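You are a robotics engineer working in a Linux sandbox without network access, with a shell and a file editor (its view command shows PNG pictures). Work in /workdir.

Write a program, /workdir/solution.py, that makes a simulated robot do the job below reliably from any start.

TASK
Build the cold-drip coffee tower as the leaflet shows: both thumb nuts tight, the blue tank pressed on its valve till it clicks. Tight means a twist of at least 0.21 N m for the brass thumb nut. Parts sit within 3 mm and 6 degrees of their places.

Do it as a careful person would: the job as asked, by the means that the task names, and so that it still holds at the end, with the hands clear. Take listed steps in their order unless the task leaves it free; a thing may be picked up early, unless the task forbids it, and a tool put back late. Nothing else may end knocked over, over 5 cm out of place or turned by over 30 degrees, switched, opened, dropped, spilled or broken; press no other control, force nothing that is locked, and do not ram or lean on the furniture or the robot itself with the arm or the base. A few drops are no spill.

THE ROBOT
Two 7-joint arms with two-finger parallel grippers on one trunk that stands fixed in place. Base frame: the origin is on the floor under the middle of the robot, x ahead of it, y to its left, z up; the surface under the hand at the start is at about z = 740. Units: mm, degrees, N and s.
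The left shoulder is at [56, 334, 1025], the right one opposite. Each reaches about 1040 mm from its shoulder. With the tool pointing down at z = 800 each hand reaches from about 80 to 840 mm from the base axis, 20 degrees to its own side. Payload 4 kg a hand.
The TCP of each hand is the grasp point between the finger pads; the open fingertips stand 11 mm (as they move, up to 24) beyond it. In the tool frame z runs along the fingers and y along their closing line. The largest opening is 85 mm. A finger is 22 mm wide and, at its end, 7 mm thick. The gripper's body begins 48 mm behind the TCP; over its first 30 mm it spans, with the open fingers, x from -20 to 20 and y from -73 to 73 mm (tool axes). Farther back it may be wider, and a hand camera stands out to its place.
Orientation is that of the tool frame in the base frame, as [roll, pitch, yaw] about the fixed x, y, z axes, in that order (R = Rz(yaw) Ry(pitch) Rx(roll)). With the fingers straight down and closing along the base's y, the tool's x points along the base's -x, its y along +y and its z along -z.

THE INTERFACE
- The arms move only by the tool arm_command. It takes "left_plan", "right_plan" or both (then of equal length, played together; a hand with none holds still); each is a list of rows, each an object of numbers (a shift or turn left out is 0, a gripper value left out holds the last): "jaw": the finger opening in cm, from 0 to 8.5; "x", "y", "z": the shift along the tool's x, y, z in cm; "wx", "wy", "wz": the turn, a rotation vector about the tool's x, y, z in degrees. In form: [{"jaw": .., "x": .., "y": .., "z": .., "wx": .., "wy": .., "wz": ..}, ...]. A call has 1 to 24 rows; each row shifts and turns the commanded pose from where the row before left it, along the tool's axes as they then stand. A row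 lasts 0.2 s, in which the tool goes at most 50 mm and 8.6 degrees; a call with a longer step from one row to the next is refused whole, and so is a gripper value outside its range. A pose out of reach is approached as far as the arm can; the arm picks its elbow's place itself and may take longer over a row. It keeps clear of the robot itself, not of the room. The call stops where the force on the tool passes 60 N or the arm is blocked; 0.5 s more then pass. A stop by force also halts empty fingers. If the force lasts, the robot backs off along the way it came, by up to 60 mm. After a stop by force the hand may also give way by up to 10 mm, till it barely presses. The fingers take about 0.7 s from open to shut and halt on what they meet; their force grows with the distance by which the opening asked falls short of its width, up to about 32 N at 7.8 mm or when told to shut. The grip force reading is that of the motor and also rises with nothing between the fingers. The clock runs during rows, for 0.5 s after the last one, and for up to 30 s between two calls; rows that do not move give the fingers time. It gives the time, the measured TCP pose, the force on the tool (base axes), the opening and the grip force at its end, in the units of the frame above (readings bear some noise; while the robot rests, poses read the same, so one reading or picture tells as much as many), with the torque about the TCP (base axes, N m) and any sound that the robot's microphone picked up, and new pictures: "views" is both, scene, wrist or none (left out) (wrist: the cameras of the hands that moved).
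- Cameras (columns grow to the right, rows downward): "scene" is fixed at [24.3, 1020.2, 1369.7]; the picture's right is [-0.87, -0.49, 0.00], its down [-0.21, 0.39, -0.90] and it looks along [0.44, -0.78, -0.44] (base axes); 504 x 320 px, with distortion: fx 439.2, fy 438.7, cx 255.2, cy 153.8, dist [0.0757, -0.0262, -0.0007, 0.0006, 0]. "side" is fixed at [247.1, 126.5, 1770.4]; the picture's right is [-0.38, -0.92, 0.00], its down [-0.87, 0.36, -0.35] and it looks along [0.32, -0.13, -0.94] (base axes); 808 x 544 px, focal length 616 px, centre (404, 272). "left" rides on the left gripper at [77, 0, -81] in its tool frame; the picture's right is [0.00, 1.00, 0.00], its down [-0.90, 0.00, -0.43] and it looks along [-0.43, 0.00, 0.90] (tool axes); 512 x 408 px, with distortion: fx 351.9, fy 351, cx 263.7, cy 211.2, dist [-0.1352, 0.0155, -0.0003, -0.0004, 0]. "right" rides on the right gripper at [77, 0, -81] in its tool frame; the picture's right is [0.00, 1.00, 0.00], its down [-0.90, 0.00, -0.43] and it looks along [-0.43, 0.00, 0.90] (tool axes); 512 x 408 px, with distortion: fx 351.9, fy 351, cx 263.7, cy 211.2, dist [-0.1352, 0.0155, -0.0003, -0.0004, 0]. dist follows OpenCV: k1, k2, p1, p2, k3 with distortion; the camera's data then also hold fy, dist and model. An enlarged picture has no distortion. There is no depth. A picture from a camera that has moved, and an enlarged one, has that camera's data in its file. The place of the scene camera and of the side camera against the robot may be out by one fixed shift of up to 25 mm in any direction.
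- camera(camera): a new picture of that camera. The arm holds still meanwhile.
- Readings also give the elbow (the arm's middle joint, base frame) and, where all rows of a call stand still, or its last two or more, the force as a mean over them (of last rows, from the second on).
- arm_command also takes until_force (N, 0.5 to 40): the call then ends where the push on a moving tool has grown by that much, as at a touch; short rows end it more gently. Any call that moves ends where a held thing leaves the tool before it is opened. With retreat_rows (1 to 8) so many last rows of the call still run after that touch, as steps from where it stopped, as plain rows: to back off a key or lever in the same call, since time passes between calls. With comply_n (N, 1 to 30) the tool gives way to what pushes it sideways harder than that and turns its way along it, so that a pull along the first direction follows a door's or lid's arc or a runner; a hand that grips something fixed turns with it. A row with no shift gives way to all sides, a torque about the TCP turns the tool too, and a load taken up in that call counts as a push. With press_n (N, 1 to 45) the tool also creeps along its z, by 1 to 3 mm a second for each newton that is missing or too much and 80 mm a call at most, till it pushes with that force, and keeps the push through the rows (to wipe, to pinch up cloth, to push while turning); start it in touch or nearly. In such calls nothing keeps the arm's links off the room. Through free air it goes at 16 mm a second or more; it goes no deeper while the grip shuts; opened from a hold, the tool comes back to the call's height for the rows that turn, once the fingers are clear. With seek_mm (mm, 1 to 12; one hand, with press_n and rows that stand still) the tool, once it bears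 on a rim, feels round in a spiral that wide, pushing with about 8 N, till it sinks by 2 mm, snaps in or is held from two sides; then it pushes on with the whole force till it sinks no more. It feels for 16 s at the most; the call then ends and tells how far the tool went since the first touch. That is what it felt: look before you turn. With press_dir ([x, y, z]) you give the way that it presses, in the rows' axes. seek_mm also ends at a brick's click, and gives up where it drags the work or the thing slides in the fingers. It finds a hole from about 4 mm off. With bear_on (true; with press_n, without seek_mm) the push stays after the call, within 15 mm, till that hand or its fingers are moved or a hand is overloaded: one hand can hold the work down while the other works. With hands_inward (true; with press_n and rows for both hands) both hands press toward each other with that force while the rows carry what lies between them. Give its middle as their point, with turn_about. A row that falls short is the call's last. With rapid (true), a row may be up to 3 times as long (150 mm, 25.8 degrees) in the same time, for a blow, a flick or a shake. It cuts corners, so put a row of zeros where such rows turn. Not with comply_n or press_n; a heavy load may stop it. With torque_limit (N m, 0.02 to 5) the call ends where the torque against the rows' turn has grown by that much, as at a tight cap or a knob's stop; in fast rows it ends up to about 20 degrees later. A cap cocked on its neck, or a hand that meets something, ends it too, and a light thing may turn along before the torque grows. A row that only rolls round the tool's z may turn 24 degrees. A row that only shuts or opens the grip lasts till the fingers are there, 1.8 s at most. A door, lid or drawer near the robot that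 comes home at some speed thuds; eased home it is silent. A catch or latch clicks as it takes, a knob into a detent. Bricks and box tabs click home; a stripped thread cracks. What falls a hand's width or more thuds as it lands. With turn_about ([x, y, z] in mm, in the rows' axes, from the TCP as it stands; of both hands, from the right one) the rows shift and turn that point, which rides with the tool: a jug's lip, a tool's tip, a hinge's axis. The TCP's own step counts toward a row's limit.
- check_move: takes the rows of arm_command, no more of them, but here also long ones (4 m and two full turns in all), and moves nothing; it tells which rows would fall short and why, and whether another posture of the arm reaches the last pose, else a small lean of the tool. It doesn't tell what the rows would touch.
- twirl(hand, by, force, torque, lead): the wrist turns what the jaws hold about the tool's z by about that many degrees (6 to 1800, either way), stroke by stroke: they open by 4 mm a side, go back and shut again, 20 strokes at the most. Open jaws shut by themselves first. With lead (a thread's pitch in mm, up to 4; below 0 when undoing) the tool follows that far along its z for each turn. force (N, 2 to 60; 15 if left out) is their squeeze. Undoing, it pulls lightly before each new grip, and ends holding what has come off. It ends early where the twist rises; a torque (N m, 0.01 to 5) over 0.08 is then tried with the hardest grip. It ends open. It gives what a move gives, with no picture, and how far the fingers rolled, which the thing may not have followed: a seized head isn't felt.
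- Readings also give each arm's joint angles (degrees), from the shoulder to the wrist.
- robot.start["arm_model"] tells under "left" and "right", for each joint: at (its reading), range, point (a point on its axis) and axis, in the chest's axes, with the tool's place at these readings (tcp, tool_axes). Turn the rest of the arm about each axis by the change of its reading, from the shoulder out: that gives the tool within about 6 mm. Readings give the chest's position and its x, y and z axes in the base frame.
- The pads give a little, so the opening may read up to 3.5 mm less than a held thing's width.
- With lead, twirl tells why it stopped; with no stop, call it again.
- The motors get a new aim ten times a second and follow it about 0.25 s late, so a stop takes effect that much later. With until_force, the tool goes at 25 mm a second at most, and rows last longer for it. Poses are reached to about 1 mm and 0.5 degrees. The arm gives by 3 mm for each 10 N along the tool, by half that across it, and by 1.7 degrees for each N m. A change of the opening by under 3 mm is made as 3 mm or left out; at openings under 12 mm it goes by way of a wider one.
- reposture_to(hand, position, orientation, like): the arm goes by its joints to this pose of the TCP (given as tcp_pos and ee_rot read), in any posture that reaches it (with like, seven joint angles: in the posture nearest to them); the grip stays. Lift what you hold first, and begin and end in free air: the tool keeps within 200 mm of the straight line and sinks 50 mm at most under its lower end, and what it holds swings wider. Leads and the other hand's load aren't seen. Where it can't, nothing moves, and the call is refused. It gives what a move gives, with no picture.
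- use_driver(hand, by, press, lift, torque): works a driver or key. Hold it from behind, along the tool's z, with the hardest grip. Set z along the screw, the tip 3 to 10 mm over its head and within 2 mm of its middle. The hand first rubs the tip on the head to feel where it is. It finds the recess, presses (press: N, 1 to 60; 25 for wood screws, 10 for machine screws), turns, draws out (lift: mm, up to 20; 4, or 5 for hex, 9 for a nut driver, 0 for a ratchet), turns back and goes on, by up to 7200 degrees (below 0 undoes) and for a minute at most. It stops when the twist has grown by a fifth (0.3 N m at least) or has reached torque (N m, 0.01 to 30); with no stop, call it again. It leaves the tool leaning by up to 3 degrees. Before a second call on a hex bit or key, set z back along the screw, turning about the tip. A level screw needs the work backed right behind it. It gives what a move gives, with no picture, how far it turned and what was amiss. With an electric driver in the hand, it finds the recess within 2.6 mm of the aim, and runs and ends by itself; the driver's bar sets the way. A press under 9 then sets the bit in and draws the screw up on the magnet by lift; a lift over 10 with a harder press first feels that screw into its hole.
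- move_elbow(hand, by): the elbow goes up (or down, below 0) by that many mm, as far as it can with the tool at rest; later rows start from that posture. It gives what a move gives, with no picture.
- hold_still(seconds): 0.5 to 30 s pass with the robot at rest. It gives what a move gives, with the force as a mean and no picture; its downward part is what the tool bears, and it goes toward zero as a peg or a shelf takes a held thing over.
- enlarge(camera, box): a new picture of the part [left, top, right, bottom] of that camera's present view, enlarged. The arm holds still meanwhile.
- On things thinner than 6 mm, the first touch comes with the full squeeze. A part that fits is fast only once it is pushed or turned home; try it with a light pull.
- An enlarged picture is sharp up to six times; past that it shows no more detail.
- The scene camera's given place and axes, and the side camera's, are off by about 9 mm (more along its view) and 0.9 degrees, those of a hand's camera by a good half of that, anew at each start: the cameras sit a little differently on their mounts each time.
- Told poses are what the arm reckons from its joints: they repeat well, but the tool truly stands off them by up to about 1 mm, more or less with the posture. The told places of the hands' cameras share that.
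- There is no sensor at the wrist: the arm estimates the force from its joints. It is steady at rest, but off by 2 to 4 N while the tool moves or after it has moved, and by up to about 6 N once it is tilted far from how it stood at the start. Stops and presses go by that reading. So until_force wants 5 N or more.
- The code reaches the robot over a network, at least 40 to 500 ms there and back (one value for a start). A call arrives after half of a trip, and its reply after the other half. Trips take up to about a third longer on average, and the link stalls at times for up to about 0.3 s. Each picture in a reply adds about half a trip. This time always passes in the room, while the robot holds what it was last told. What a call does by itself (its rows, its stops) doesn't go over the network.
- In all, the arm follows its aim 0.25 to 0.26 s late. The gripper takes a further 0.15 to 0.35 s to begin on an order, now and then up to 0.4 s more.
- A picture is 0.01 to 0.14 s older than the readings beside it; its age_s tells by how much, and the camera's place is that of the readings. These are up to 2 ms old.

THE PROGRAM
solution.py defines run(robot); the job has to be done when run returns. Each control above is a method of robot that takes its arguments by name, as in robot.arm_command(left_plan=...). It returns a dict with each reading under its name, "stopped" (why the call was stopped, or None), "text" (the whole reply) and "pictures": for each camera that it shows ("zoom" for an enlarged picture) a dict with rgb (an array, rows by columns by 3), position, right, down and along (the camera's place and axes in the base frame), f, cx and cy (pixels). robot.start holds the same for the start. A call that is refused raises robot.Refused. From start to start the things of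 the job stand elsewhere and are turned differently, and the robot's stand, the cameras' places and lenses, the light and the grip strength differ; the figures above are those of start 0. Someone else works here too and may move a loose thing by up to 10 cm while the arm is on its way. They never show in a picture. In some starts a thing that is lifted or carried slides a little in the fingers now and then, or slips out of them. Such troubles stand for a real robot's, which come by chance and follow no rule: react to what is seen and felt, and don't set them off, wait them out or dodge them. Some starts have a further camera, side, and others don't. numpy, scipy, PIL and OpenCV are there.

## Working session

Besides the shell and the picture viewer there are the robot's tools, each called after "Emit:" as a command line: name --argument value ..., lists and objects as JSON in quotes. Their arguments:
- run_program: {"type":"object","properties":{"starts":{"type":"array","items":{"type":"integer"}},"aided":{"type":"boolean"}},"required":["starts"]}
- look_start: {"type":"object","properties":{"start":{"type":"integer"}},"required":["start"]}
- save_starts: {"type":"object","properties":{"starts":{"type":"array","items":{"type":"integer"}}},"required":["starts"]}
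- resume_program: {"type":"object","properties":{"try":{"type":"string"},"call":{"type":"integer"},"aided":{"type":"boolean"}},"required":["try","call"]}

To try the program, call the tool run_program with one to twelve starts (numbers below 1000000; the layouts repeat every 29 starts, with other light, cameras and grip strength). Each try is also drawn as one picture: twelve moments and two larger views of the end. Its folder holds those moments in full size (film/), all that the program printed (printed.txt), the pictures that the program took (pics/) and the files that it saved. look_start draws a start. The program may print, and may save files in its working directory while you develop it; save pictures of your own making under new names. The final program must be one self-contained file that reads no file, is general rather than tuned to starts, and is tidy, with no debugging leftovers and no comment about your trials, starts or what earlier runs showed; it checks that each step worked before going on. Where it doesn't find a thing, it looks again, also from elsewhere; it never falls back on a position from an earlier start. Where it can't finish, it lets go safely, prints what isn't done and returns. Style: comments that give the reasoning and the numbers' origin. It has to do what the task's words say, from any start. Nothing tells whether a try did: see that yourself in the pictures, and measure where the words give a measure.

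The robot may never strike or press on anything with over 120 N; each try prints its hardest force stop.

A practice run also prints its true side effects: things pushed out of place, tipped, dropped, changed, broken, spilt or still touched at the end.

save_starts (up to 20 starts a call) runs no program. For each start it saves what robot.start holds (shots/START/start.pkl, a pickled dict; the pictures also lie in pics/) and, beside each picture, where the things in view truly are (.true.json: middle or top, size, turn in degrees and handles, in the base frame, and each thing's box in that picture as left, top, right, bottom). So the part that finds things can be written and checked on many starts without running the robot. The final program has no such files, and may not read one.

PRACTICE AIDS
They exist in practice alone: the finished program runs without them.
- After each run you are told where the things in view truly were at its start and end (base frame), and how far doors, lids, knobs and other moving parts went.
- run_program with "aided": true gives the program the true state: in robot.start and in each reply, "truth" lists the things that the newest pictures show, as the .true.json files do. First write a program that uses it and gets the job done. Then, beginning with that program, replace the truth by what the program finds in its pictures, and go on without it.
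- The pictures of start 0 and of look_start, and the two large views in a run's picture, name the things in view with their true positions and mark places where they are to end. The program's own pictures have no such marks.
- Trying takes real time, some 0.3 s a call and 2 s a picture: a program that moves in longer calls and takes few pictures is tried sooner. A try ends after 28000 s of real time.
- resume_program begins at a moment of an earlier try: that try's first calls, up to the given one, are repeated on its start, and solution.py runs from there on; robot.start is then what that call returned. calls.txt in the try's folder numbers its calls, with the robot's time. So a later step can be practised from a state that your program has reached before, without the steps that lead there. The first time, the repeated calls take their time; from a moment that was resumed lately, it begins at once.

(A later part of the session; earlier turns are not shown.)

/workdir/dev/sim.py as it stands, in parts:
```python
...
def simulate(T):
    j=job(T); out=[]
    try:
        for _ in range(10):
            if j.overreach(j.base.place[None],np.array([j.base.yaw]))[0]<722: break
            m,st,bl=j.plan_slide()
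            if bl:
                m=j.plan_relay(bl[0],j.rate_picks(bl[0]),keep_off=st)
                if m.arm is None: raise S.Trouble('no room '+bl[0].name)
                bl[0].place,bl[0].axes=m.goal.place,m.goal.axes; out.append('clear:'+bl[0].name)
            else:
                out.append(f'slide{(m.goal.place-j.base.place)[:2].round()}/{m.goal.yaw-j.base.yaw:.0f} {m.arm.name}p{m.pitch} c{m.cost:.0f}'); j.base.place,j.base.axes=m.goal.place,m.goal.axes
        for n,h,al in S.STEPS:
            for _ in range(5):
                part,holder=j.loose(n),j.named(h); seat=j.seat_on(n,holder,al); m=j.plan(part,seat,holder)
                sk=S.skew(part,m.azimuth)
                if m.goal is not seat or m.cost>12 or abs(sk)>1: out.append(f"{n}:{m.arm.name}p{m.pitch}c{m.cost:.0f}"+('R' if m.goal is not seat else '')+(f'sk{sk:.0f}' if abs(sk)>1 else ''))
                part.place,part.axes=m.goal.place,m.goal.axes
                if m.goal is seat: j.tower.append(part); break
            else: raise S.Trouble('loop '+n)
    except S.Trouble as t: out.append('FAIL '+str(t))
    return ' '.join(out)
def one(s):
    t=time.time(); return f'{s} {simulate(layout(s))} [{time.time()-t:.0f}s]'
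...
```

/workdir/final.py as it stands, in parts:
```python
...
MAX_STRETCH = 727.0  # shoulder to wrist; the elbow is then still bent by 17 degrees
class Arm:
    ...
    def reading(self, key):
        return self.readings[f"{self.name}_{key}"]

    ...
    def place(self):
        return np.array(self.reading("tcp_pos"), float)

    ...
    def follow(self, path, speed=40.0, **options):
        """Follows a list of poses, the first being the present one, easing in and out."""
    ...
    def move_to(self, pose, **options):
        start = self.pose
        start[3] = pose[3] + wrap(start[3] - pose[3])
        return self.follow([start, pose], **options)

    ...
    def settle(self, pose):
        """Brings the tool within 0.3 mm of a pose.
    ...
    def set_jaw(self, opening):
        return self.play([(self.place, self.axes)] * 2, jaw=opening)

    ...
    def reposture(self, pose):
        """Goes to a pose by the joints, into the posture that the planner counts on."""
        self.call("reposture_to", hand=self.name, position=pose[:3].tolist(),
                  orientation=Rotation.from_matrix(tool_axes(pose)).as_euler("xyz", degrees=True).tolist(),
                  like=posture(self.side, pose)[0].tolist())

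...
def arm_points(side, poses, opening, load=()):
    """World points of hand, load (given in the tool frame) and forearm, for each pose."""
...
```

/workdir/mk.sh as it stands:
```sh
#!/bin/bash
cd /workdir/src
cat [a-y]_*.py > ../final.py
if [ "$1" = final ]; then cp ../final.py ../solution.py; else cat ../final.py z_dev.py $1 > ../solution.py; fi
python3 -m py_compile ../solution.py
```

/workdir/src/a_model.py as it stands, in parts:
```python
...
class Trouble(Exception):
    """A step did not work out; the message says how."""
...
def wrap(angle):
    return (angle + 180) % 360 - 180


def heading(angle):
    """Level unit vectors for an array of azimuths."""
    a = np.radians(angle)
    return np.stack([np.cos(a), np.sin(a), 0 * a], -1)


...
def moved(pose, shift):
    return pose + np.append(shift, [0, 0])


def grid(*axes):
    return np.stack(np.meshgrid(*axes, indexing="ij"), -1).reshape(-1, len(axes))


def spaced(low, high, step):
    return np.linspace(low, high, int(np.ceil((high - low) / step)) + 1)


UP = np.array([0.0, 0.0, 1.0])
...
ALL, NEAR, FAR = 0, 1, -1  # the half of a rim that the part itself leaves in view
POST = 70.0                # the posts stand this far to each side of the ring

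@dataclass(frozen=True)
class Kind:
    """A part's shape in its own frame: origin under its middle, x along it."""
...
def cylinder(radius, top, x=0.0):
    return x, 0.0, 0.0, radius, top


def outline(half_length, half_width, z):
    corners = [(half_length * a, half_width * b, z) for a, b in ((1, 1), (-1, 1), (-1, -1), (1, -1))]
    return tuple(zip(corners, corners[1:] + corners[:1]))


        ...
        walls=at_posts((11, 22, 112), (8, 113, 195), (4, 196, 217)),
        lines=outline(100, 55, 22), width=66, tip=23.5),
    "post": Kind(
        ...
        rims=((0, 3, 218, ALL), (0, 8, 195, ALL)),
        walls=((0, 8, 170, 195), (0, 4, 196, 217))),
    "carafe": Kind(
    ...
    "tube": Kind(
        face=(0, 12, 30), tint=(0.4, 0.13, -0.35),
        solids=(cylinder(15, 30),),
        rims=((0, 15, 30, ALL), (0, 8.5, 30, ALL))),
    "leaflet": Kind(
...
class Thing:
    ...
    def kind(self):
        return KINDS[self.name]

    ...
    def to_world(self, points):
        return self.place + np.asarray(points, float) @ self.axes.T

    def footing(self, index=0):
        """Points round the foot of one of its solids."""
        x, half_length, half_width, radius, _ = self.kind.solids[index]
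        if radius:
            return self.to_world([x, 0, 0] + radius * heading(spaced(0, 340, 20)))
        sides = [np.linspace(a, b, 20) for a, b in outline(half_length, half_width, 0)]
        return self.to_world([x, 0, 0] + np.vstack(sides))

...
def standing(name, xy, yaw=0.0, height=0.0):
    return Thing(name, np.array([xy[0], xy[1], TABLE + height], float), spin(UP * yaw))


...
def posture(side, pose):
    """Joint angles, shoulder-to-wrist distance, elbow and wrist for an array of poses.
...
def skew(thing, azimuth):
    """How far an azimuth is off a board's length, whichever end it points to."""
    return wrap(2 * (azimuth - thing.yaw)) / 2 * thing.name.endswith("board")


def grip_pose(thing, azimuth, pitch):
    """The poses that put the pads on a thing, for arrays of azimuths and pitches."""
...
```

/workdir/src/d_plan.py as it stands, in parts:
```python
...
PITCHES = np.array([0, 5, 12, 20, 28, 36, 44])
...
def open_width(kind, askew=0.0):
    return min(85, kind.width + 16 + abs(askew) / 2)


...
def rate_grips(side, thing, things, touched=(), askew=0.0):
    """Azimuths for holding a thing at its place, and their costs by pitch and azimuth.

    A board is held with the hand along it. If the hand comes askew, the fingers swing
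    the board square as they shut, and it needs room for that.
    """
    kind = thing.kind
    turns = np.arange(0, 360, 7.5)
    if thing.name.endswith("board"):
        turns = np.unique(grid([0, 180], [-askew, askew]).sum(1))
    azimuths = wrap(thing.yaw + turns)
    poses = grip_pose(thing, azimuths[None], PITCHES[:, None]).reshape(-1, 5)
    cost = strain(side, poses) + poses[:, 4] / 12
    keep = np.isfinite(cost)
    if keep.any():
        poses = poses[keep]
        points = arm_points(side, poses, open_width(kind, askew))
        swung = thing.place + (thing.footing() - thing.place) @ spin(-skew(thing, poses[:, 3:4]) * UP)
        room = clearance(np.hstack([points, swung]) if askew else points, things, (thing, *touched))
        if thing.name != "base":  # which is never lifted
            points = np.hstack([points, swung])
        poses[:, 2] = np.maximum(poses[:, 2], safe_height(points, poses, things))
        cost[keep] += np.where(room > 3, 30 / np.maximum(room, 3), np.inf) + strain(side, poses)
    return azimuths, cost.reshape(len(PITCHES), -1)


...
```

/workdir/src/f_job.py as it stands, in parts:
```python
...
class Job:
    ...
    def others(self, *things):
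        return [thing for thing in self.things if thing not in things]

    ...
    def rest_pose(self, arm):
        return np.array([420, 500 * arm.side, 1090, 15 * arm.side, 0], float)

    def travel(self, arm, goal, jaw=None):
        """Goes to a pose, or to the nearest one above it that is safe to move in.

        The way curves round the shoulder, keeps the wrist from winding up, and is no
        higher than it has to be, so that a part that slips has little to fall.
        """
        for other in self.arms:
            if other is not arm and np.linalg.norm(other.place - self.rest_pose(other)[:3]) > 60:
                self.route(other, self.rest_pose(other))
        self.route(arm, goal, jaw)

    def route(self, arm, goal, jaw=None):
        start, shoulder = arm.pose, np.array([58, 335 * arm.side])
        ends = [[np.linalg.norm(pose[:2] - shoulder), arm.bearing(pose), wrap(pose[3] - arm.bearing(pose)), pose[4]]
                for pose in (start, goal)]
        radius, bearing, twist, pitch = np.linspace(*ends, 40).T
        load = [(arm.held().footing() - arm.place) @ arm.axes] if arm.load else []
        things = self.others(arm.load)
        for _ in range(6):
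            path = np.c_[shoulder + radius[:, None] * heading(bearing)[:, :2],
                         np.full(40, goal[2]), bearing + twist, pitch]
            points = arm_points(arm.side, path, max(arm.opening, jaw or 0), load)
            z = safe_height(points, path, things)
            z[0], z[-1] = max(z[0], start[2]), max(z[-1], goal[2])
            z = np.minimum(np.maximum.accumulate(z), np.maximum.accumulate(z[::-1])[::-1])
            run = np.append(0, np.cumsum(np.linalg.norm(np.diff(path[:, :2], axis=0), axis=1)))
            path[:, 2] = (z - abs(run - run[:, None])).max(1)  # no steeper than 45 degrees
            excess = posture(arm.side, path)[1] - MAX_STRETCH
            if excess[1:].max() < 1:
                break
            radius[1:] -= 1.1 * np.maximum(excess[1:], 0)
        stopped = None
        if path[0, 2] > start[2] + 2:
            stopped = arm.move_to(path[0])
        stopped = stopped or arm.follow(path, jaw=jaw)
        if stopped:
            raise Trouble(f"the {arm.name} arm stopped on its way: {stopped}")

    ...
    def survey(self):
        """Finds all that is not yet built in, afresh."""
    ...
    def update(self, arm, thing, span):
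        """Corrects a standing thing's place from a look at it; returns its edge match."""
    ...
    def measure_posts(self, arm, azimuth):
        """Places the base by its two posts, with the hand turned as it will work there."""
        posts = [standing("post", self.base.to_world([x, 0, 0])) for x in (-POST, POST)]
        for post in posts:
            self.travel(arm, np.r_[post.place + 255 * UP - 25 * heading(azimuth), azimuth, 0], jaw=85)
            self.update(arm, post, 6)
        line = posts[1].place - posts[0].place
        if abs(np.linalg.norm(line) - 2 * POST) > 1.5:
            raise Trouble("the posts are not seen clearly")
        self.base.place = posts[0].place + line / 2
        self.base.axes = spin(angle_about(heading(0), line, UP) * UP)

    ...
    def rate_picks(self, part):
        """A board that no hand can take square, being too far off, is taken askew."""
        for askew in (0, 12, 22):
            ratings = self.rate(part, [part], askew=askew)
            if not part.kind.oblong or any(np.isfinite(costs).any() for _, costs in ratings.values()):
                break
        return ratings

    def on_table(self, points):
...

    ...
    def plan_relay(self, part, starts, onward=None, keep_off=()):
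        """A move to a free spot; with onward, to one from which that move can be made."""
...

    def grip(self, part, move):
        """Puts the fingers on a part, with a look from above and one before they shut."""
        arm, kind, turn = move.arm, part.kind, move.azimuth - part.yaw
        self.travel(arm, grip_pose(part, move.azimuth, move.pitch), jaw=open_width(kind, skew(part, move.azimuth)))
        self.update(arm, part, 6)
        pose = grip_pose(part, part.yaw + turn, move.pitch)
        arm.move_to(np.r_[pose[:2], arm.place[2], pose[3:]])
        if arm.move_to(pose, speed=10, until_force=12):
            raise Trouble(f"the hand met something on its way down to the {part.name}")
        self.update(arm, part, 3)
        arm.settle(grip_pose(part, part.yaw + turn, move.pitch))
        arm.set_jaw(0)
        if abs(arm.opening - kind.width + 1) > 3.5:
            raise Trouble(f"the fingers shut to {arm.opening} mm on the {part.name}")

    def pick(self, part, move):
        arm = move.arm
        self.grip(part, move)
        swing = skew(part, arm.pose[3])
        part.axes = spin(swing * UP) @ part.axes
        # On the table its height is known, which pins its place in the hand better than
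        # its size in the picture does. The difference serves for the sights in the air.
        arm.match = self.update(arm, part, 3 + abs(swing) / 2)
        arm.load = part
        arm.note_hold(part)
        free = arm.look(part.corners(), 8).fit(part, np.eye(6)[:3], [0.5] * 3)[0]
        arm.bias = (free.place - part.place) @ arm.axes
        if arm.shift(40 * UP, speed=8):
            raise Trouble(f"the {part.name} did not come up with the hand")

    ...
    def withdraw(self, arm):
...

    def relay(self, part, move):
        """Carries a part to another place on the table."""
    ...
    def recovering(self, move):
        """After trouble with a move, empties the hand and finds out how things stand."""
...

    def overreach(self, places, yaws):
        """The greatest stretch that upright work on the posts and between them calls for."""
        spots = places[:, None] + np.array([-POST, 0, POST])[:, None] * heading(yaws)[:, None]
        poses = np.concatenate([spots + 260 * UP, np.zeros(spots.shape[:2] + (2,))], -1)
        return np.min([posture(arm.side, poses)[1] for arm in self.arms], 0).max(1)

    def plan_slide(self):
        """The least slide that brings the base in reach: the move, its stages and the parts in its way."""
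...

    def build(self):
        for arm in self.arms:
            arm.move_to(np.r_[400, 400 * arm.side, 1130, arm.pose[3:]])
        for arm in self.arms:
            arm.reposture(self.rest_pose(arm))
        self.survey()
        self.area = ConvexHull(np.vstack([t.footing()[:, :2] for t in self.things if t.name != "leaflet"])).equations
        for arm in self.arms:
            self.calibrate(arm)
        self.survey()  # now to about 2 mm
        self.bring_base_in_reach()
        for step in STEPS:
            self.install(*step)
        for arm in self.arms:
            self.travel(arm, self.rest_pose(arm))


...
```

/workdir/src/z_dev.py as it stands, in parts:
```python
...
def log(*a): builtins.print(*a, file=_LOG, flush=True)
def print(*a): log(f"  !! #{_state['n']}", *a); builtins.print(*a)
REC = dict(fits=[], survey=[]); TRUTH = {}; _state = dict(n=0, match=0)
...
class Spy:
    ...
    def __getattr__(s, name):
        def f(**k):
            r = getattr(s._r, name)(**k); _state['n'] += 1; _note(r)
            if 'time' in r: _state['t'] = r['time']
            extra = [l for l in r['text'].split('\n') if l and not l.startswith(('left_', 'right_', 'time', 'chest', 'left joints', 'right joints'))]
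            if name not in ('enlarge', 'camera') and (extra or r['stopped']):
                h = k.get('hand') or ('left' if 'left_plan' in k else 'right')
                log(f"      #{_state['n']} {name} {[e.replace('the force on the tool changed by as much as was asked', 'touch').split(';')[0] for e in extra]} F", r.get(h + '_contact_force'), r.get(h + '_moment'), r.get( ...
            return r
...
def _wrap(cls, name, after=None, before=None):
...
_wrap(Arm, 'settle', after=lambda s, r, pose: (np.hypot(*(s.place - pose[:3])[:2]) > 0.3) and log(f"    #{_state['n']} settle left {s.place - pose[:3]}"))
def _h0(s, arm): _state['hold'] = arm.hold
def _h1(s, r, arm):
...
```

```bash
cd /workdir && python3 - <<'EOF'
import re
p='src/a_model.py'; s=open(p).read()
s=s.replace('''        walls=((0, 8, 170, 195), (0, 4, 196, 217))),''','''        walls=((0, 8, 170, 195), (0, 4, 196, 217)), width=16, tip=160),''')
s=s.replace('''        lines=outline(100, 55, 22), width=66, tip=23.5),''','''        lines=outline(100, 55, 22)),''')
s=s.replace('''        face=(0, 12, 30), tint=(0.4, 0.13, -0.35),
        solids=(cylinder(15, 30),),
        rims=((0, 15, 30, ALL), (0, 8.5, 30, ALL))),''','''        face=(0, 11, 28), tint=(0.4, 0.13, -0.35),
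        solids=(cylinder(14, 29),),
        rims=((0, 13.7, 28, ALL), (0, 8.5, 28, ALL))),''')
open(p,'w').write(s)
p='src/d_plan.py'; s=open(p).read()
s=s.replace('''if thing.name != "base":  # which is never lifted''','''if thing.name != "post":  # which is never carried''')
open(p,'w').write(s)
p='src/f_job.py'; s=open(p).read()
a=s.index("    def overreach(self"); b=s.index("    def build(self)")
s=s[:a]+'''    def stretches(self, base):
        """How far the nearer arm has to stretch for upright work on each post and between them."""
        spots = base.to_world([[x, 0, 260] for x in (-POST, 0, POST)])
        return np.min([posture(arm.side, np.c_[spots, np.zeros((3, 2))])[1] for arm in self.arms], 0)

    def plan_drag(self):
        """The drag that does most for the reach: its move, the post, its stages and the parts in its way."""
        def excess(base):
            return np.maximum(self.stretches(base) - MAX_STRETCH + 18, 0).sum()

        base, options = self.base, []
        for along, pull, swing in grid([-POST, POST], spaced(0, 150, 15), spaced(-42, 42, 6)):
            stages = barrow_stages(base, np.sign(along), pull, swing)
            if excess(stages[-1]) < 0.8 * excess(base) and self.on_table(stages[-1].place[None]):
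                swept = np.vstack([stage.footing() for stage in stages[1:]])
                gaps = {thing: next(thing.gaps(swept))[0].min() for thing in self.others(base)}
                blockers = [thing for thing, gap in gaps.items() if gap < 12]
                if not {"tube", "leaflet"} & {thing.name for thing in blockers}:
                    cost = 5 * excess(stages[-1]) + pull + 2 * abs(swing) + 80 * len(blockers)
                    options.append((cost, along, stages, blockers))
        for _, along, stages, blockers in sorted(options, key=lambda option: option[0])[:40]:
            posts, moves = [post_of(stage, along) for stage in stages], [Move(np.inf)]
            for arm in self.arms:
                azimuths, costs = rate_grips(arm.side, posts[0], self.things)
                costs += rate_grips(arm.side, posts[-1], [*self.others(base), stages[-1]])[1]
                i, j = np.unravel_index(costs.argmin(), costs.shape)
                moves.append(Move(costs[i, j], arm, PITCHES[i], azimuths[j]))
            move = min(moves, key=lambda m: m.cost)
            if move.arm:
                return move, posts, stages, blockers
        raise Trouble("the base is too far off to build on, and cannot be drawn nearer")

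    def drag_base(self, move, posts):
        """Draws the base along by one post.

        Dragged flat at that height it would tip over. With 7 mm of lift, of which the
        arm's give takes about 4, the hand bears that end and the far edge trails.
        """
        arm = move.arm
        path = [grip_pose(post, move.azimuth + wrap(post.yaw - posts[0].yaw), move.pitch) for post in posts]
        self.approach(posts[0], move)
        self.shut(arm, posts[0])
        path = np.array(path) - path[0] + arm.pose
        if arm.follow([path[0], *moved(path, 7 * UP), path[-1]], speed=4):
            raise Trouble("the base does not slide")
        arm.set_jaw(open_width(posts[0].kind))
        self.withdraw(arm)
        self.survey()

    def bring_base_in_reach(self):
        """The nuts need an upright hand, which reaches less far than a leaning one."""
        for _ in range(12):
            if self.stretches(self.base).max() < MAX_STRETCH - 5:
                return
            move, posts, stages, blockers = self.plan_drag()
            if blockers:
                move = self.plan_relay(blockers[0], self.rate_picks(blockers[0]), keep_off=stages)
                if move.arm is None:
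                    raise Trouble(f"there is no room to put the {blockers[0].name} out of the base's way")
            with self.recovering(move):
                if blockers:
                    self.relay(blockers[0], move)
                else:
                    self.drag_base(move, posts)
        raise Trouble("the base could not be drawn into reach")

'''+s[b:]
a=s.index("    def grip(self, part, move):"); b=s.index("        swing = skew(part, arm.pose[3])")
s=s[:a]+'''    def approach(self, part, move):
        """Brings the open fingers down round a part, after a look from above."""
        arm, turn = move.arm, move.azimuth - part.yaw
        self.travel(arm, grip_pose(part, move.azimuth, move.pitch), jaw=open_width(part.kind, skew(part, move.azimuth)))
        self.update(arm, part, 6)
        pose = grip_pose(part, part.yaw + turn, move.pitch)
        arm.move_to(np.r_[pose[:2], arm.place[2], pose[3:]])
        if arm.move_to(pose, speed=10, until_force=12):
            raise Trouble(f"the hand met something on its way down to the {part.name}")

    def shut(self, arm, part):
        arm.set_jaw(0)
        if abs(arm.opening - part.kind.width + 1) > 3.5:  # the pads give by about 1 mm
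            raise Trouble(f"the fingers shut to {arm.opening} mm on the {part.name}")

    def pick(self, part, move):
        arm, turn = move.arm, move.azimuth - part.yaw
        self.approach(part, move)
        self.update(arm, part, 3)
        arm.settle(grip_pose(part, part.yaw + turn, move.pitch))
        self.shut(arm, part)
'''+s[b:]
s=s.replace('''posts = [standing("post", self.base.to_world([x, 0, 0])) for x in (-POST, POST)]''','''posts = [post_of(self.base, along) for along in (-POST, POST)]''')
open(p,'w').write(s)
p='src/d_plan.py'; s=open(p).read()
s=s.replace('''@dataclass
class Move:''','''def post_of(base, along):
    return standing("post", base.to_world([along, 0, 0]), base.yaw)


def barrow_stages(base, end, pull, swing):
    """The base's places while one end is led round and the other trails like a barrow's wheel."""
    yaws = base.yaw + np.linspace(0, swing, 11)
    ways, half_length = end * heading(yaws), base.kind.solids[0][1]
    trail = np.cumsum(np.vstack([0 * UP, ways[1:] + ways[:-1]]), 0) * pull / 20
    return [standing("base", place, yaw) for place, yaw in zip(base.place + trail + half_length * (ways - ways[0]), yaws)]


@dataclass
class Move:''')
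open(p,'w').write(s)
p='src/a_model.py'; s=open(p).read()
s=s.replace('''    return pose + np.append(shift, [0, 0])''','''    return pose + np.append(shift, [0, 0])''')
open(p,'w').write(s)
p='src/z_dev.py'; s=open(p).read()
s=re.sub(r"_wrap\(Job, 'plan_slide'.*\n","_wrap(Job, 'plan_drag', after=lambda s, r: log('  drag', s.base.place.round(), round(s.base.yaw), '->', r[2][-1].place.round(), round(r[2][-1].yaw), r[0].arm.name, r[0].pitch, round(r[0].azimuth), [t.name for t in r[3]]))\n_wrap(Job, 'drag_base', after=lambda s, r, *a: log('  dragged to', s.base.place.round(), round(s.base.yaw)))\n",s)
open(p,'w').write(s)
p='dev/sim.py'; s=open(p).read()
s=s.replace("if j.overreach(j.base.place[None],np.array([j.base.yaw]))[0]<722: break","if j.stretches(j.base).max()<722: break").replace("m,st,bl=j.plan_slide()","m,po,st,bl=j.plan_drag(); m.goal=st[-1]")
open(p,'w').write(s)
EOF
./mk.sh && cd dev && OMP_NUM_THREADS=1 timeout 550 python3 sim.py
```

```text
0  [4s]
1 carafe:Lp44c14 dark board:Lp12c11R filter:Lp0c6R [8s]
2  [4s]
3 clear:pale board slide[-47.  22.]/-30 Rp12 c14 slide[-8.  6.]/6 Lp12 c13 filter:Lp20c9R nut:Rp0c7R [12s]
4  [3s]
5 clear:nut slide[-149.  -18.]/-354 Rp12 c13 carafe:Lp28c11R pale board:Rp20c10sk-12 [8s]
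6 slide[-35.  38.]/30 Rp28 c14 [4s]
7  [3s]
8  [3s]
9 slide[-37. -32.]/12 Rp12 c13 [4s]
10 filter:Lp0c6R [5s]
11  [3s]
12 filter:Lp12c8R [5s]
13  [3s]
14 slide[-10.   1.]/6 Rp12 c13 filter:Lp44c15R [5s]
15  [3s]
16  [3s]
17 clear:tank slide[-105.   -5.]/0 Rp12 c13 nut:Rp5c7R [9s]
18 slide[-20.   6.]/12 Lp12 c13 filter:Lp20c9R nut:Rp12c8R [7s]
19  [3s]
```

```bash
cd /workdir && python3 - <<'EOF'
p='src/f_job.py'; s=open(p).read()
s=s.replace('''                self.route(other, self.rest_pose(other))
        self.route(arm, goal, jaw)
''','''                self.route(other, self.rest_pose(other))
        # The elbow drifts in long runs of rows, away from where the planner counts on it.
        if not arm.load and np.linalg.norm(arm.reading("elbow") - posture(arm.side, arm.pose)[2]) > 110:
            self.route(arm, self.rest_pose(arm))
            arm.reposture(self.rest_pose(arm))
        self.route(arm, goal, jaw)
''')
open(p,'w').write(s)
p='src/z_dev.py'; s=open(p).read()
s=s.replace("def _h0(s, arm)","""_wrap(Arm, 'reposture', before=lambda s, pose: log(f"    #{_state['n']} reposture {s.name} elbow off", (s.reading('elbow') - posture(s.side, s.pose)[2]).round()))
def _h0(s, arm)""")
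open(p,'w').write(s)
EOF
./mk.sh
cat > dev/lg.sh <<'EOF'
#!/bin/bash
# short digest of the logs of a run
for d in /workdir/runs/$1*; do echo "#### $(basename $d)"; grep -E "!!|drag|RELAY|Trouble|Error|^end|thud|left the tool|route|reposture.*off|False" $d/log.txt | grep -v "^    #[23] reposture" | cut -c1-${2:-170}; done
EOF
chmod +x dev/lg.sh
```

```text
(no output)
```

Emit:
run_program --starts '[3,5,17,6]' --aided true

```text
start 3: the program ran to its end; ended at 464 s after 205 calls; force stops 0; side effects: none; picture: runs/016_start3/film.png
truly, at the start (base frame, mm): tower base middle [695.0, 56.0, 849.0], turned -100.0 degrees; clear carafe middle [519.0, 274.0, 770.0], turned 103.0 degrees; black funnel middle [530.0, 402.0, 748.0], turned -78.0 degrees; dark shelf board middle [674.0, 449.0, 746.0], turned -104.0 degrees; amber grounds cup middle [511.0, 88.0, 767.0], turned -23.0 degrees; mesh filter middle [821.0, 296.0, 761.0], turned -82.0 degrees; white drip spreader middle [673.0, 246.0, 747.0], turned -157.0 degrees; pale shelf board middle [562.0, -76.0, 746.0], turned -98.0 degrees; steel drip valve middle [773.0, -309.0, 761.0], turned 127.0 degrees; wooden tank lid middle [687.0, -231.0, 752.0], turned 29.0 degrees; brass thumb nut middle [603.0, -246.0, 747.0], turned 35.0 degrees; brass thumb nut middle [485.0, -34.0, 747.0], turned 82.0 degrees; blue water tank middle [719.0, -121.0, 773.0], turned -32.0 degrees
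truly, at the end (base frame, mm): tower base middle [597.0, -82.0, 858.0], turned -63.0 degrees; clear carafe middle [519.0, 274.0, 770.0], turned 103.0 degrees; black funnel middle [530.0, 402.0, 748.0], turned -78.0 degrees; dark shelf board middle [674.0, 449.0, 746.0], turned -104.0 degrees; amber grounds cup middle [443.0, 44.0, 767.0], turned -134.0 degrees; mesh filter middle [821.0, 296.0, 761.0], turned -82.0 degrees; white drip spreader middle [673.0, 246.0, 747.0], turned -157.0 degrees; pale shelf board middle [555.0, -174.0, 747.0], turned -105.0 degrees; steel drip valve middle [773.0, -309.0, 761.0], turned 127.0 degrees; wooden tank lid middle [687.0, -231.0, 752.0], turned 29.0 degrees; brass thumb nut middle [603.0, -246.0, 747.0], turned 35.0 degrees; brass thumb nut middle [477.0, -45.0, 747.0], turned 34.0 degrees; blue water tank middle [719.0, -121.0, 773.0], turned -32.0 degrees
Looking again: the pale board cannot be found.
<run_path>.Trouble: the pale board cannot be found

start 5: the program ran to its end; ended at 1460 s after 598 calls; force stops 0; side effects: none; picture: runs/016_start5/film.png
truly, at the start (base frame, mm): tower base middle [729.0, -75.0, 849.0], turned 180.0 degrees; clear carafe middle [838.0, 141.0, 770.0], turned -10.0 degrees; black funnel middle [541.0, 9.0, 748.0], turned 120.0 degrees; dark shelf board middle [695.0, 179.0, 746.0], turned -22.0 degrees; amber grounds cup middle [526.0, 236.0, 767.0], turned -177.0 degrees; mesh filter middle [472.0, 130.0, 761.0], turned -81.0 degrees; white drip spreader middle [634.0, 69.0, 747.0], turned -78.0 degrees; pale shelf board middle [802.0, -294.0, 746.0], turned -96.0 degrees; steel drip valve middle [527.0, -234.0, 761.0], turned 20.0 degrees; wooden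 tank lid middle [691.0, -353.0, 752.0], turned 132.0 degrees; brass thumb nut middle [594.0, -123.0, 747.0], turned 96.0 degrees; brass thumb nut middle [587.0, -366.0, 747.0], turned -19.0 degrees; blue water tank middle [707.0, -580.0, 773.0], turned -176.0 degrees
truly, at the end (base frame, mm): tower base middle [573.0, -116.0, 849.0], turned -169.0 degrees; clear carafe middle [572.0, -115.0, 792.0], turned -13.0 degrees; black funnel middle [572.0, -115.0, 822.0], turned 132.0 degrees; dark shelf board middle [573.0, -116.0, 858.0], turned 11.0 degrees; amber grounds cup middle [574.0, -116.0, 869.0], turned -180.0 degrees; mesh filter middle [575.0, -117.0, 866.0], turned -114.0 degrees; white drip spreader middle [574.0, -116.0, 896.0], turned -90.0 degrees; pale shelf board middle [573.0, -115.0, 942.0], turned -169.0 degrees; steel drip valve middle [574.0, -116.0, 947.0], turned 90.0 degrees; wooden tank lid middle [574.0, -115.0, 1024.0], turned 158.0 degrees; brass thumb nut middle [504.0, -129.0, 955.0], turned 51.0 degrees; brass thumb nut middle [641.0, -102.0, 955.0], turned 176.0 degrees; blue water tank middle [574.0, -115.0, 986.0], turned -127.0 degrees
Looking again: the hand met something on its way down to the post.

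start 17: the program ran to its end; ended at 1288 s after 568 calls; force stops 0; side effects: none; picture: runs/016_start17/film.png
truly, at the start (base frame, mm): tower base middle [662.0, 28.0, 849.0], turned 3.0 degrees; clear carafe middle [703.0, 201.0, 770.0], turned 129.0 degrees; black funnel middle [616.0, 162.0, 748.0], turned 86.0 degrees; dark shelf board middle [469.0, 265.0, 746.0], turned -98.0 degrees; amber grounds cup middle [636.0, 366.0, 767.0], turned 169.0 degrees; mesh filter middle [455.0, 480.0, 761.0], turned 88.0 degrees; white drip spreader middle [606.0, 252.0, 747.0], turned 28.0 degrees; pale shelf board middle [550.0, -159.0, 746.0], turned -87.0 degrees; steel drip valve middle [534.0, -325.0, 761.0], turned -130.0 degrees; wooden tank lid middle [671.0, -169.0, 752.0], turned -156.0 degrees; brass thumb nut middle [431.0, -138.0, 747.0], turned 123.0 degrees; brass thumb nut middle [751.0, -265.0, 747.0], turned -90.0 degrees; blue water tank middle [449.0, 26.0, 773.0], turned -143.0 degrees
truly, at the end (base frame, mm): tower base middle [542.0, -57.0, 849.0], turned 14.0 degrees; clear carafe middle [543.0, -57.0, 792.0], turned 105.0 degrees; black funnel middle [544.0, -57.0, 822.0], turned 78.0 degrees; dark shelf board middle [543.0, -56.0, 858.0], turned 14.0 degrees; amber grounds cup middle [543.0, -57.0, 869.0], turned 146.0 degrees; mesh filter middle [543.0, -57.0, 866.0], turned 50.0 degrees; white drip spreader middle [543.0, -57.0, 896.0], turned 25.0 degrees; pale shelf board middle [543.0, -57.0, 942.0], turned -166.0 degrees; steel drip valve middle [544.0, -361.0, 758.0], turned 170.0 degrees; wooden tank lid middle [671.0, -169.0, 752.0], turned -156.0 degrees; brass thumb nut middle [474.0, -74.0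, 955.0], turned -119.0 degrees; brass thumb nut middle [610.0, -39.0, 955.0], turned -75.0 degrees; blue water tank middle [540.0, 140.0, 773.0], turned -128.0 degrees
Looking again: the post is not where it should be.
Looking again: the post is not where it should be.
Looking again: the spreader did not come up with the hand.
Looking again: the valve did not come up with the hand.
<run_path>.Trouble: the valve cannot be found

start 6: the program ran to its end; ended at 1209 s after 514 calls; force stops 1, the hardest at 60 N; side effects: none; picture: runs/016_start6/film.png
truly, at the start (base frame, mm): tower base middle [648.0, -9.0, 849.0], turned -152.0 degrees; clear carafe middle [487.0, 72.0, 770.0], turned -180.0 degrees; black funnel middle [471.0, 247.0, 748.0], turned 84.0 degrees; dark shelf board middle [572.0, 210.0, 746.0], turned -101.0 degrees; amber grounds cup middle [405.0, 60.0, 767.0], turned 96.0 degrees; mesh filter middle [701.0, 210.0, 761.0], turned -84.0 degrees; white drip spreader middle [713.0, 294.0, 747.0], turned -145.0 degrees; pale shelf board middle [548.0, -226.0, 746.0], turned -146.0 degrees; steel drip valve middle [632.0, -353.0, 761.0], turned -74.0 degrees; wooden tank lid middle [472.0, -83.0, 752.0], turned -75.0 degrees; brass thumb nut middle [391.0, -5.0, 747.0], turned -75.0 degrees; brass thumb nut middle [378.0, -78.0, 747.0], turned 99.0 degrees; blue water tank middle [460.0, -373.0, 773.0], turned -121.0 degrees
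truly, at the end (base frame, mm): tower base middle [620.0, 34.0, 849.0], turned -119.0 degrees; clear carafe middle [620.0, 33.0, 792.0], turned -166.0 degrees; black funnel middle [620.0, 34.0, 822.0], turned 48.0 degrees; dark shelf board middle [620.0, 34.0, 858.0], turned -119.0 degrees; amber grounds cup middle [620.0, 33.0, 869.0], turned 81.0 degrees; mesh filter middle [619.0, 33.0, 866.0], turned -136.0 degrees; white drip spreader middle [620.0, 33.0, 896.0], turned 149.0 degrees; pale shelf board middle [620.0, 34.0, 942.0], turned -119.0 degrees; steel drip valve middle [620.0, 34.0, 947.0], turned -50.0 degrees; wooden tank lid middle [472.0, -83.0, 752.0], turned -75.0 degrees; brass thumb nut middle [654.0, 95.0, 955.0], turned -65.0 degrees; brass thumb nut middle [586.0, -27.0, 955.0], turned 61.0 degrees; blue water tank middle [532.0, -176.0, 769.0], turned -168.0 degrees; leaflet middle [912.0, -65.0, 873.0], turned -95.0 degrees
Looking again: the right arm stopped on its way: stopped in row 7 (right hand): the force on the tool passed its limit at 60 N (the readings are from after the stop); the commanded pose is now the measured one.
Looking again: the right arm stopped on its way: stopped in row 8 (right hand): the held thing left the tool; the commanded pose is now the measured one.
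<run_path>.Trouble: the tank cannot be found
```

```bash
cd /workdir && dev/lg.sh 016
```

```text
#### 016_start17
  drag [663.  28. 740.] 3 -> [558.  22. 740.] 3 right 12 48 ['tank']
  drag [663.  28. 740.] 3 -> [558.  22. 740.] 3 right 12 48 []
    #111 route right miss [-8. -1. 29.  1. -0.] joints [ 25.  41. -14.  66.   7.  62.  12.] off [ 2. -1.  7.  0. -6. -1.  4.]
  !! #112 Looking again: the post is not where it should be.
  drag [664.  35. 740.] -1 -> [559.  38. 740.] -1 left 12 -46 []
    #135 reposture left elbow off [  48. -107.    2.]
    #137 route left miss [-6. -4. 31. -1. -0.] joints [  3.  45. -49.  72.  33.  65.  -3.] off [-13.   7. -26.  -1.  20.   5. -13.]
  !! #138 Looking again: the post is not where it should be.
    #154 route right miss [ 1. -0.  0. -0.  0.] joints [ 30.  40.  25.  51. -11.  67. -12.] off [ 18.  -1.  45.   2. -36.  -3.  17.]
  drag [663.  30. 740.] 2 -> [558.  26. 740.] 2 right 12 47 []
    #181 route right miss [-0.  0.  1.  0.  0.] joints [ 32.  40.  29.  51. -13.  67. -11.] off [ 20.  -0.  49.   2. -39.  -2.  19.]
  dragged to [543. -56. 740.] 14
      #347 arm_command ['stopped in row 6 (left hand): the held thing left the tool'] F [-0.1, -0.5, -1.2] [0.12, 0.04, -0.12] [605.2, 251.3, 801.9] 41.2
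  !! #347 Looking again: the spreader did not come up with the hand.
    #360 reposture right elbow off [ 60. 125.  -2.]
      #521 arm_command ['stopped in row 6 (right hand): the held thing left the tool'] F [1.5, -0.5, 0.5] [0.04, 0.27, 0.08] [535.3, -324.4, 833.3] 0.0
  !! #521 Looking again: the valve did not come up with the hand.
    #548 route left miss [-1.  0. -1.  0. -0.] joints [ 55. -34.  63. 111.  30.  61.   2.] off [208. -45. 182.   1.  36.   7. -36.]
    #550 reposture left elbow off [-10.  64. -21.]
    #563 reposture right elbow off [ -9. -55. -18.]
<run_path>.Trouble: the valve did not come up with the hand
<run_path>.Trouble: the valve cannot be found
end 568 1287.5 {'valve': [([544.0, -361.0, 758.0], 128)]}
#### 016_start3
  drag [695.  57. 740.] 80 -> [648.  78. 740.] 50 right 12 43 ['pale board']
  drag [695.  57. 740.] 80 -> [648.  78. 740.] 50 right 12 43 []
    #133 reposture left elbow off [  45. -102.    3.]
    #137 route left miss [-0.  0.  0.  0.  0.] joints [-19. -17. -26. 118.  -5.  52.  -5.] off [102. -34. 128.  -0. -30.  -5.  36.]
    #139 reposture left elbow off [ 16. -49.   5.]
    #154 reposture right elbow off [ -9. -66. -22.]
  !! #159 Looking again: the pale board cannot be found.
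    #187 route left miss [ 1. -1. -1.  0. -1.] joints [  4.  27.  48.  78. -38.  66.  47.] off [ 47.   2.  78.   1. -44.   8.  32.]
    #189 reposture left elbow off [  67. -133.   -5.]
    #200 route right miss [ 0.  1. -1. -0. -0.] joints [ -3.  24.  35.  78. -31.  62.  43.] off [ 41.  -0.  65.   1. -36.   5.  27.]
    #202 reposture right elbow off [ 47. 106.   2.]
  File "solution.py", line 1339, in drag_base
<run_path>.Trouble: the pale board cannot be found
<run_path>.Trouble: the pale board cannot be found
end 205 463.6 {'base': [([597.0, -82.0, 858.0], 6)]}
#### 016_start5
  drag [728. -73. 740.] 0 -> [578. -90. 740.] 6 right 12 30 ['nut']
  drag [728. -73. 740.] 0 -> [578. -90. 740.] 6 right 12 30 []
  !! #116 Looking again: the hand met something on its way down to the post.
  drag [728. -72. 740.] 0 -> [578. -90. 740.] 6 right 12 30 []
    #147 reposture left elbow off [  45. -104.    2.]
  dragged to [ 572. -113.  740.] 11
  plan carafe at [837. 143.] left pitch 28 az -22->-52 cost 11.3 RELAY [ 620. -260.]
    #201 route right miss [ 0. -0. 31. -0.  0.] joints [ 16.  44.  17.  85. -18.  49.  29.] off [ 21.  -1.  38.   1. -36.  -0.  28.]
    #268 route left miss [-31.  24.   1.  -0.  -0.] joints [ 36.  59. -14.  21.  12. 101. -52.] off [-0. -1.  2.  4. -2. -2.  0.]
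    #469 reposture right elbow off [35. 87.  5.]
end 598 1460.2 {}
#### 016_start6
    #61 reposture right elbow off [11. 35.  4.]
    #64 route right miss [ 1. -0. -1. -0. -0.] joints [ 24.  62. -62.  72.  54.  76.  70.] off [-17.  13. -43.  -0.  37.  14. -22.]
    #67 reposture right elbow off [ 1.  3. -1.]
  drag [648.  -8. 740.] 29 -> [612.  29. 740.] 59 right 28 21 []
  !! #91 Looking again: the right arm stopped on its way: stopped in row 7 (right hand): the force on the tool passed its limit at 60 N (the readings are from after the s
  drag [648.  -8. 740.] 29 -> [612.  29. 740.] 59 right 28 21 []
    #123 reposture left elbow off [  50. -111.    1.]
  dragged to [620.  35. 740.] 61
    #319 route right miss [-34. -24.   1.   0.  -0.] joints [ 30.  60. -29.  20.  26. 102.  21.] off [ -3.  -0. -13.   3.  11.  -1.  -3.]
      #468 arm_command ['stops so far: 1, the hardest at 60 N', 'stopped in row 8 (right hand): the held thing left the tool'] F [0.1, -0.4, 1.9] [0.04, 0.15, 0.04] [569.
  !! #468 Looking again: the right arm stopped on its way: stopped in row 8 (right hand): the held thing left the tool; the commanded pose is now the measured one.
    #496 reposture left elbow off [ -9.  64. -20.]
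    #509 reposture right elbow off [ -8. -48. -15.]
e 962, in route
<run_path>.Trouble: the right arm stopped on its way: stopped in row 8 (right hand): the held thing left the tool; the commanded pose is now the measured one
<run_path>.Trouble: the tank cannot be found
end 514 1208.4 {'tank': [([532.0, -176.0, 769.0], 90)]}
```

```bash
cd /workdir && grep -nE "#(8[0-9]|9[01]) " runs/016_start6/log.txt | cut -c1-260; grep -E "#(46[0-9]) " runs/016_start6/log.txt | cut -c1-260; sed -n '88,93p' runs/016_start6/calls.txt | cut -c1-200; python3 dev/rec.py 016_start17:112,138,162 2>&1 | tail -1; grep -E "fit post" runs/016_start17/log.txt | head -4; ls runs/016_start6/film
```

```text
9:  survey #90 worst [('spreader', np.float64(2.8)), ('funnel', np.float64(2.1))] tube [array([ 451., -328.])]
11:      #91 arm_command ['stops so far: 1, the hardest at 60 N', 'stopped in row 7 (right hand): the force on the tool passed its limit at 60 N (the readings are from after the stop)'] F [-4.4, -3.2, 4.6] [0.27, -0.04, 0.24] [570.7, -65.0, 976.3] 31.6
12:  !! #91 Looking again: the right arm stopped on its way: stopped in row 7 (right hand): the force on the tool passed its limit at 60 N (the readings are from after the stop); the commanded pose is now the measured one.
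      #460 arm_command ['stops so far: 1, the hardest at 60 N'] F [-1.2, -0.7, 3.2] [0.07, -0.02, 0.27] [458.9, -372.7, 803.2] 73.7
      #461 arm_command ['stops so far: 1, the hardest at 60 N'] F [-1.0, -0.9, 2.8] [0.03, 0.02, 0.06] [458.8, -372.1, 803.8] 73.7
      #462 arm_command ['stops so far: 1, the hardest at 60 N'] F [1.2, -0.2, 4.0] [-0.15, 0.38, 0.16] [460.0, -373.4, 803.2] 73.7
    #462 settle left [ 0.89 -0.37 -0.32]
      #463 arm_command ['stops so far: 1, the hardest at 60 N'] F [-0.5, -0.3, 4.9] [-0.1, 0.07, 0.2] [459.9, -374.1, 804.3] 56.8
    #464 fit tank pick m=1.55 d=[ 0.8 -0.8  0. ] err [1.5 0.7 0. ] tilt 0
      #466 arm_command ['stops so far: 1, the hardest at 60 N'] F [0.6, -0.2, 1.9] [0.01, 0.17, -0.03] [459.8, -373.2, 844.2] 56.8
      #467 arm_command ['stops so far: 1, the hardest at 60 N'] F [0.2, -0.3, 0.9] [0.02, 0.1, -0.02] [460.1, -373.5, 883.8] 56.8
      #468 arm_command ['stops so far: 1, the hardest at 60 N', 'stopped in row 8 (right hand): the held thing left the tool'] F [0.1, -0.4, 1.9] [0.04, 0.15, 0.04] [569.5, -191.8, 931.2] 25.2
  !! #468 Looking again: the right arm stopped on its way: stopped in row 8 (right hand): the held thing left the tool; the commanded pose is now the measured one.
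      #469 arm_command ['stops so far: 1, the hardest at 60 N'] F [-0.3, 0.6, 2.0] [-0.29, 0.12, 0.04] [569.8, -192.0, 931.2] 31.3
88 181.0 s enlarge
89 183.5 s arm_command
90 183.7 s enlarge
91 199.9 s arm_command
92 201.8 s arm_command
93 202.6 s arm_command
IndexError: list index out of range
    #112 fit post approach m=0.31 d=[-4.7 -3.7  0. ] err [ -3.3 -13.7  -1. ] tilt 2
    #138 fit post approach m=0.46 d=[-2.2  0.1  0. ] err [-0.5  8.3  0. ] tilt 0
    #159 fit post approach m=1.40 d=[-0.3  0.3  0. ] err [ 0.2 -0.8  0. ] tilt 0
    #246 fit post measure_posts m=1.87 d=[-0.6  0.2  0. ] err [-0.5 -1.   0. ] tilt 0
00_0s.png
01_46s.png
02_81s.png
03_121s.png
04_174s.png
05_225s.png
06_328s.png
07_407s.png
08_561s.png
09_932s.png
10_1058s.png
11_1209s.png
```

```bash
cd /workdir && python3 - <<'EOF'
p='src/f_job.py'; s=open(p).read()
s=s.replace('''            points = arm_points(arm.side, path, max(arm.opening, jaw or 0), load)
''','''            points = np.hstack([arm_points(arm.side, path, opening, load) for opening in (arm.opening, jaw or arm.opening)])
''')
s=s.replace('''    def drag_base(self, move, posts):''','''    def drag_base(self, move, posts, goal):''')
s=s.replace('''        arm.set_jaw(open_width(posts[0].kind))
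''','''        self.base.place, self.base.axes = goal.place, goal.axes
        arm.set_jaw(open_width(posts[0].kind))
''')
s=s.replace("self.drag_base(move, posts)","self.drag_base(move, posts, stages[-1])")
open(p,'w').write(s)
p='src/z_dev.py'; s=open(p).read()
s=s.replace("if l and not l.startswith(('left_',","if l and not l.startswith(('stops so far', 'left_',")
s=s.replace("def print(*a): log(f\"  !! #{_state['n']}\", *a); builtins.print(*a)","def print(*a): log(f\"  !! #{_state['n']}\", *a); builtins.print(str(a[0])[:110])")
open(p,'w').write(s)
EOF
./mk.sh; python3 - <<'EOF'
import cv2,glob,numpy as np
a=sorted(glob.glob('/workdir/runs/016_start17/pics/*'))
print(len(a),a[-5:])
EOF
```

```text
338 ['/workdir/runs/016_start17/pics/614_zoom.png', '/workdir/runs/016_start17/pics/618_zoom.json', '/workdir/runs/016_start17/pics/618_zoom.png', '/workdir/runs/016_start17/pics/620_zoom.json', '/workdir/runs/016_start17/pics/620_zoom.png']
```

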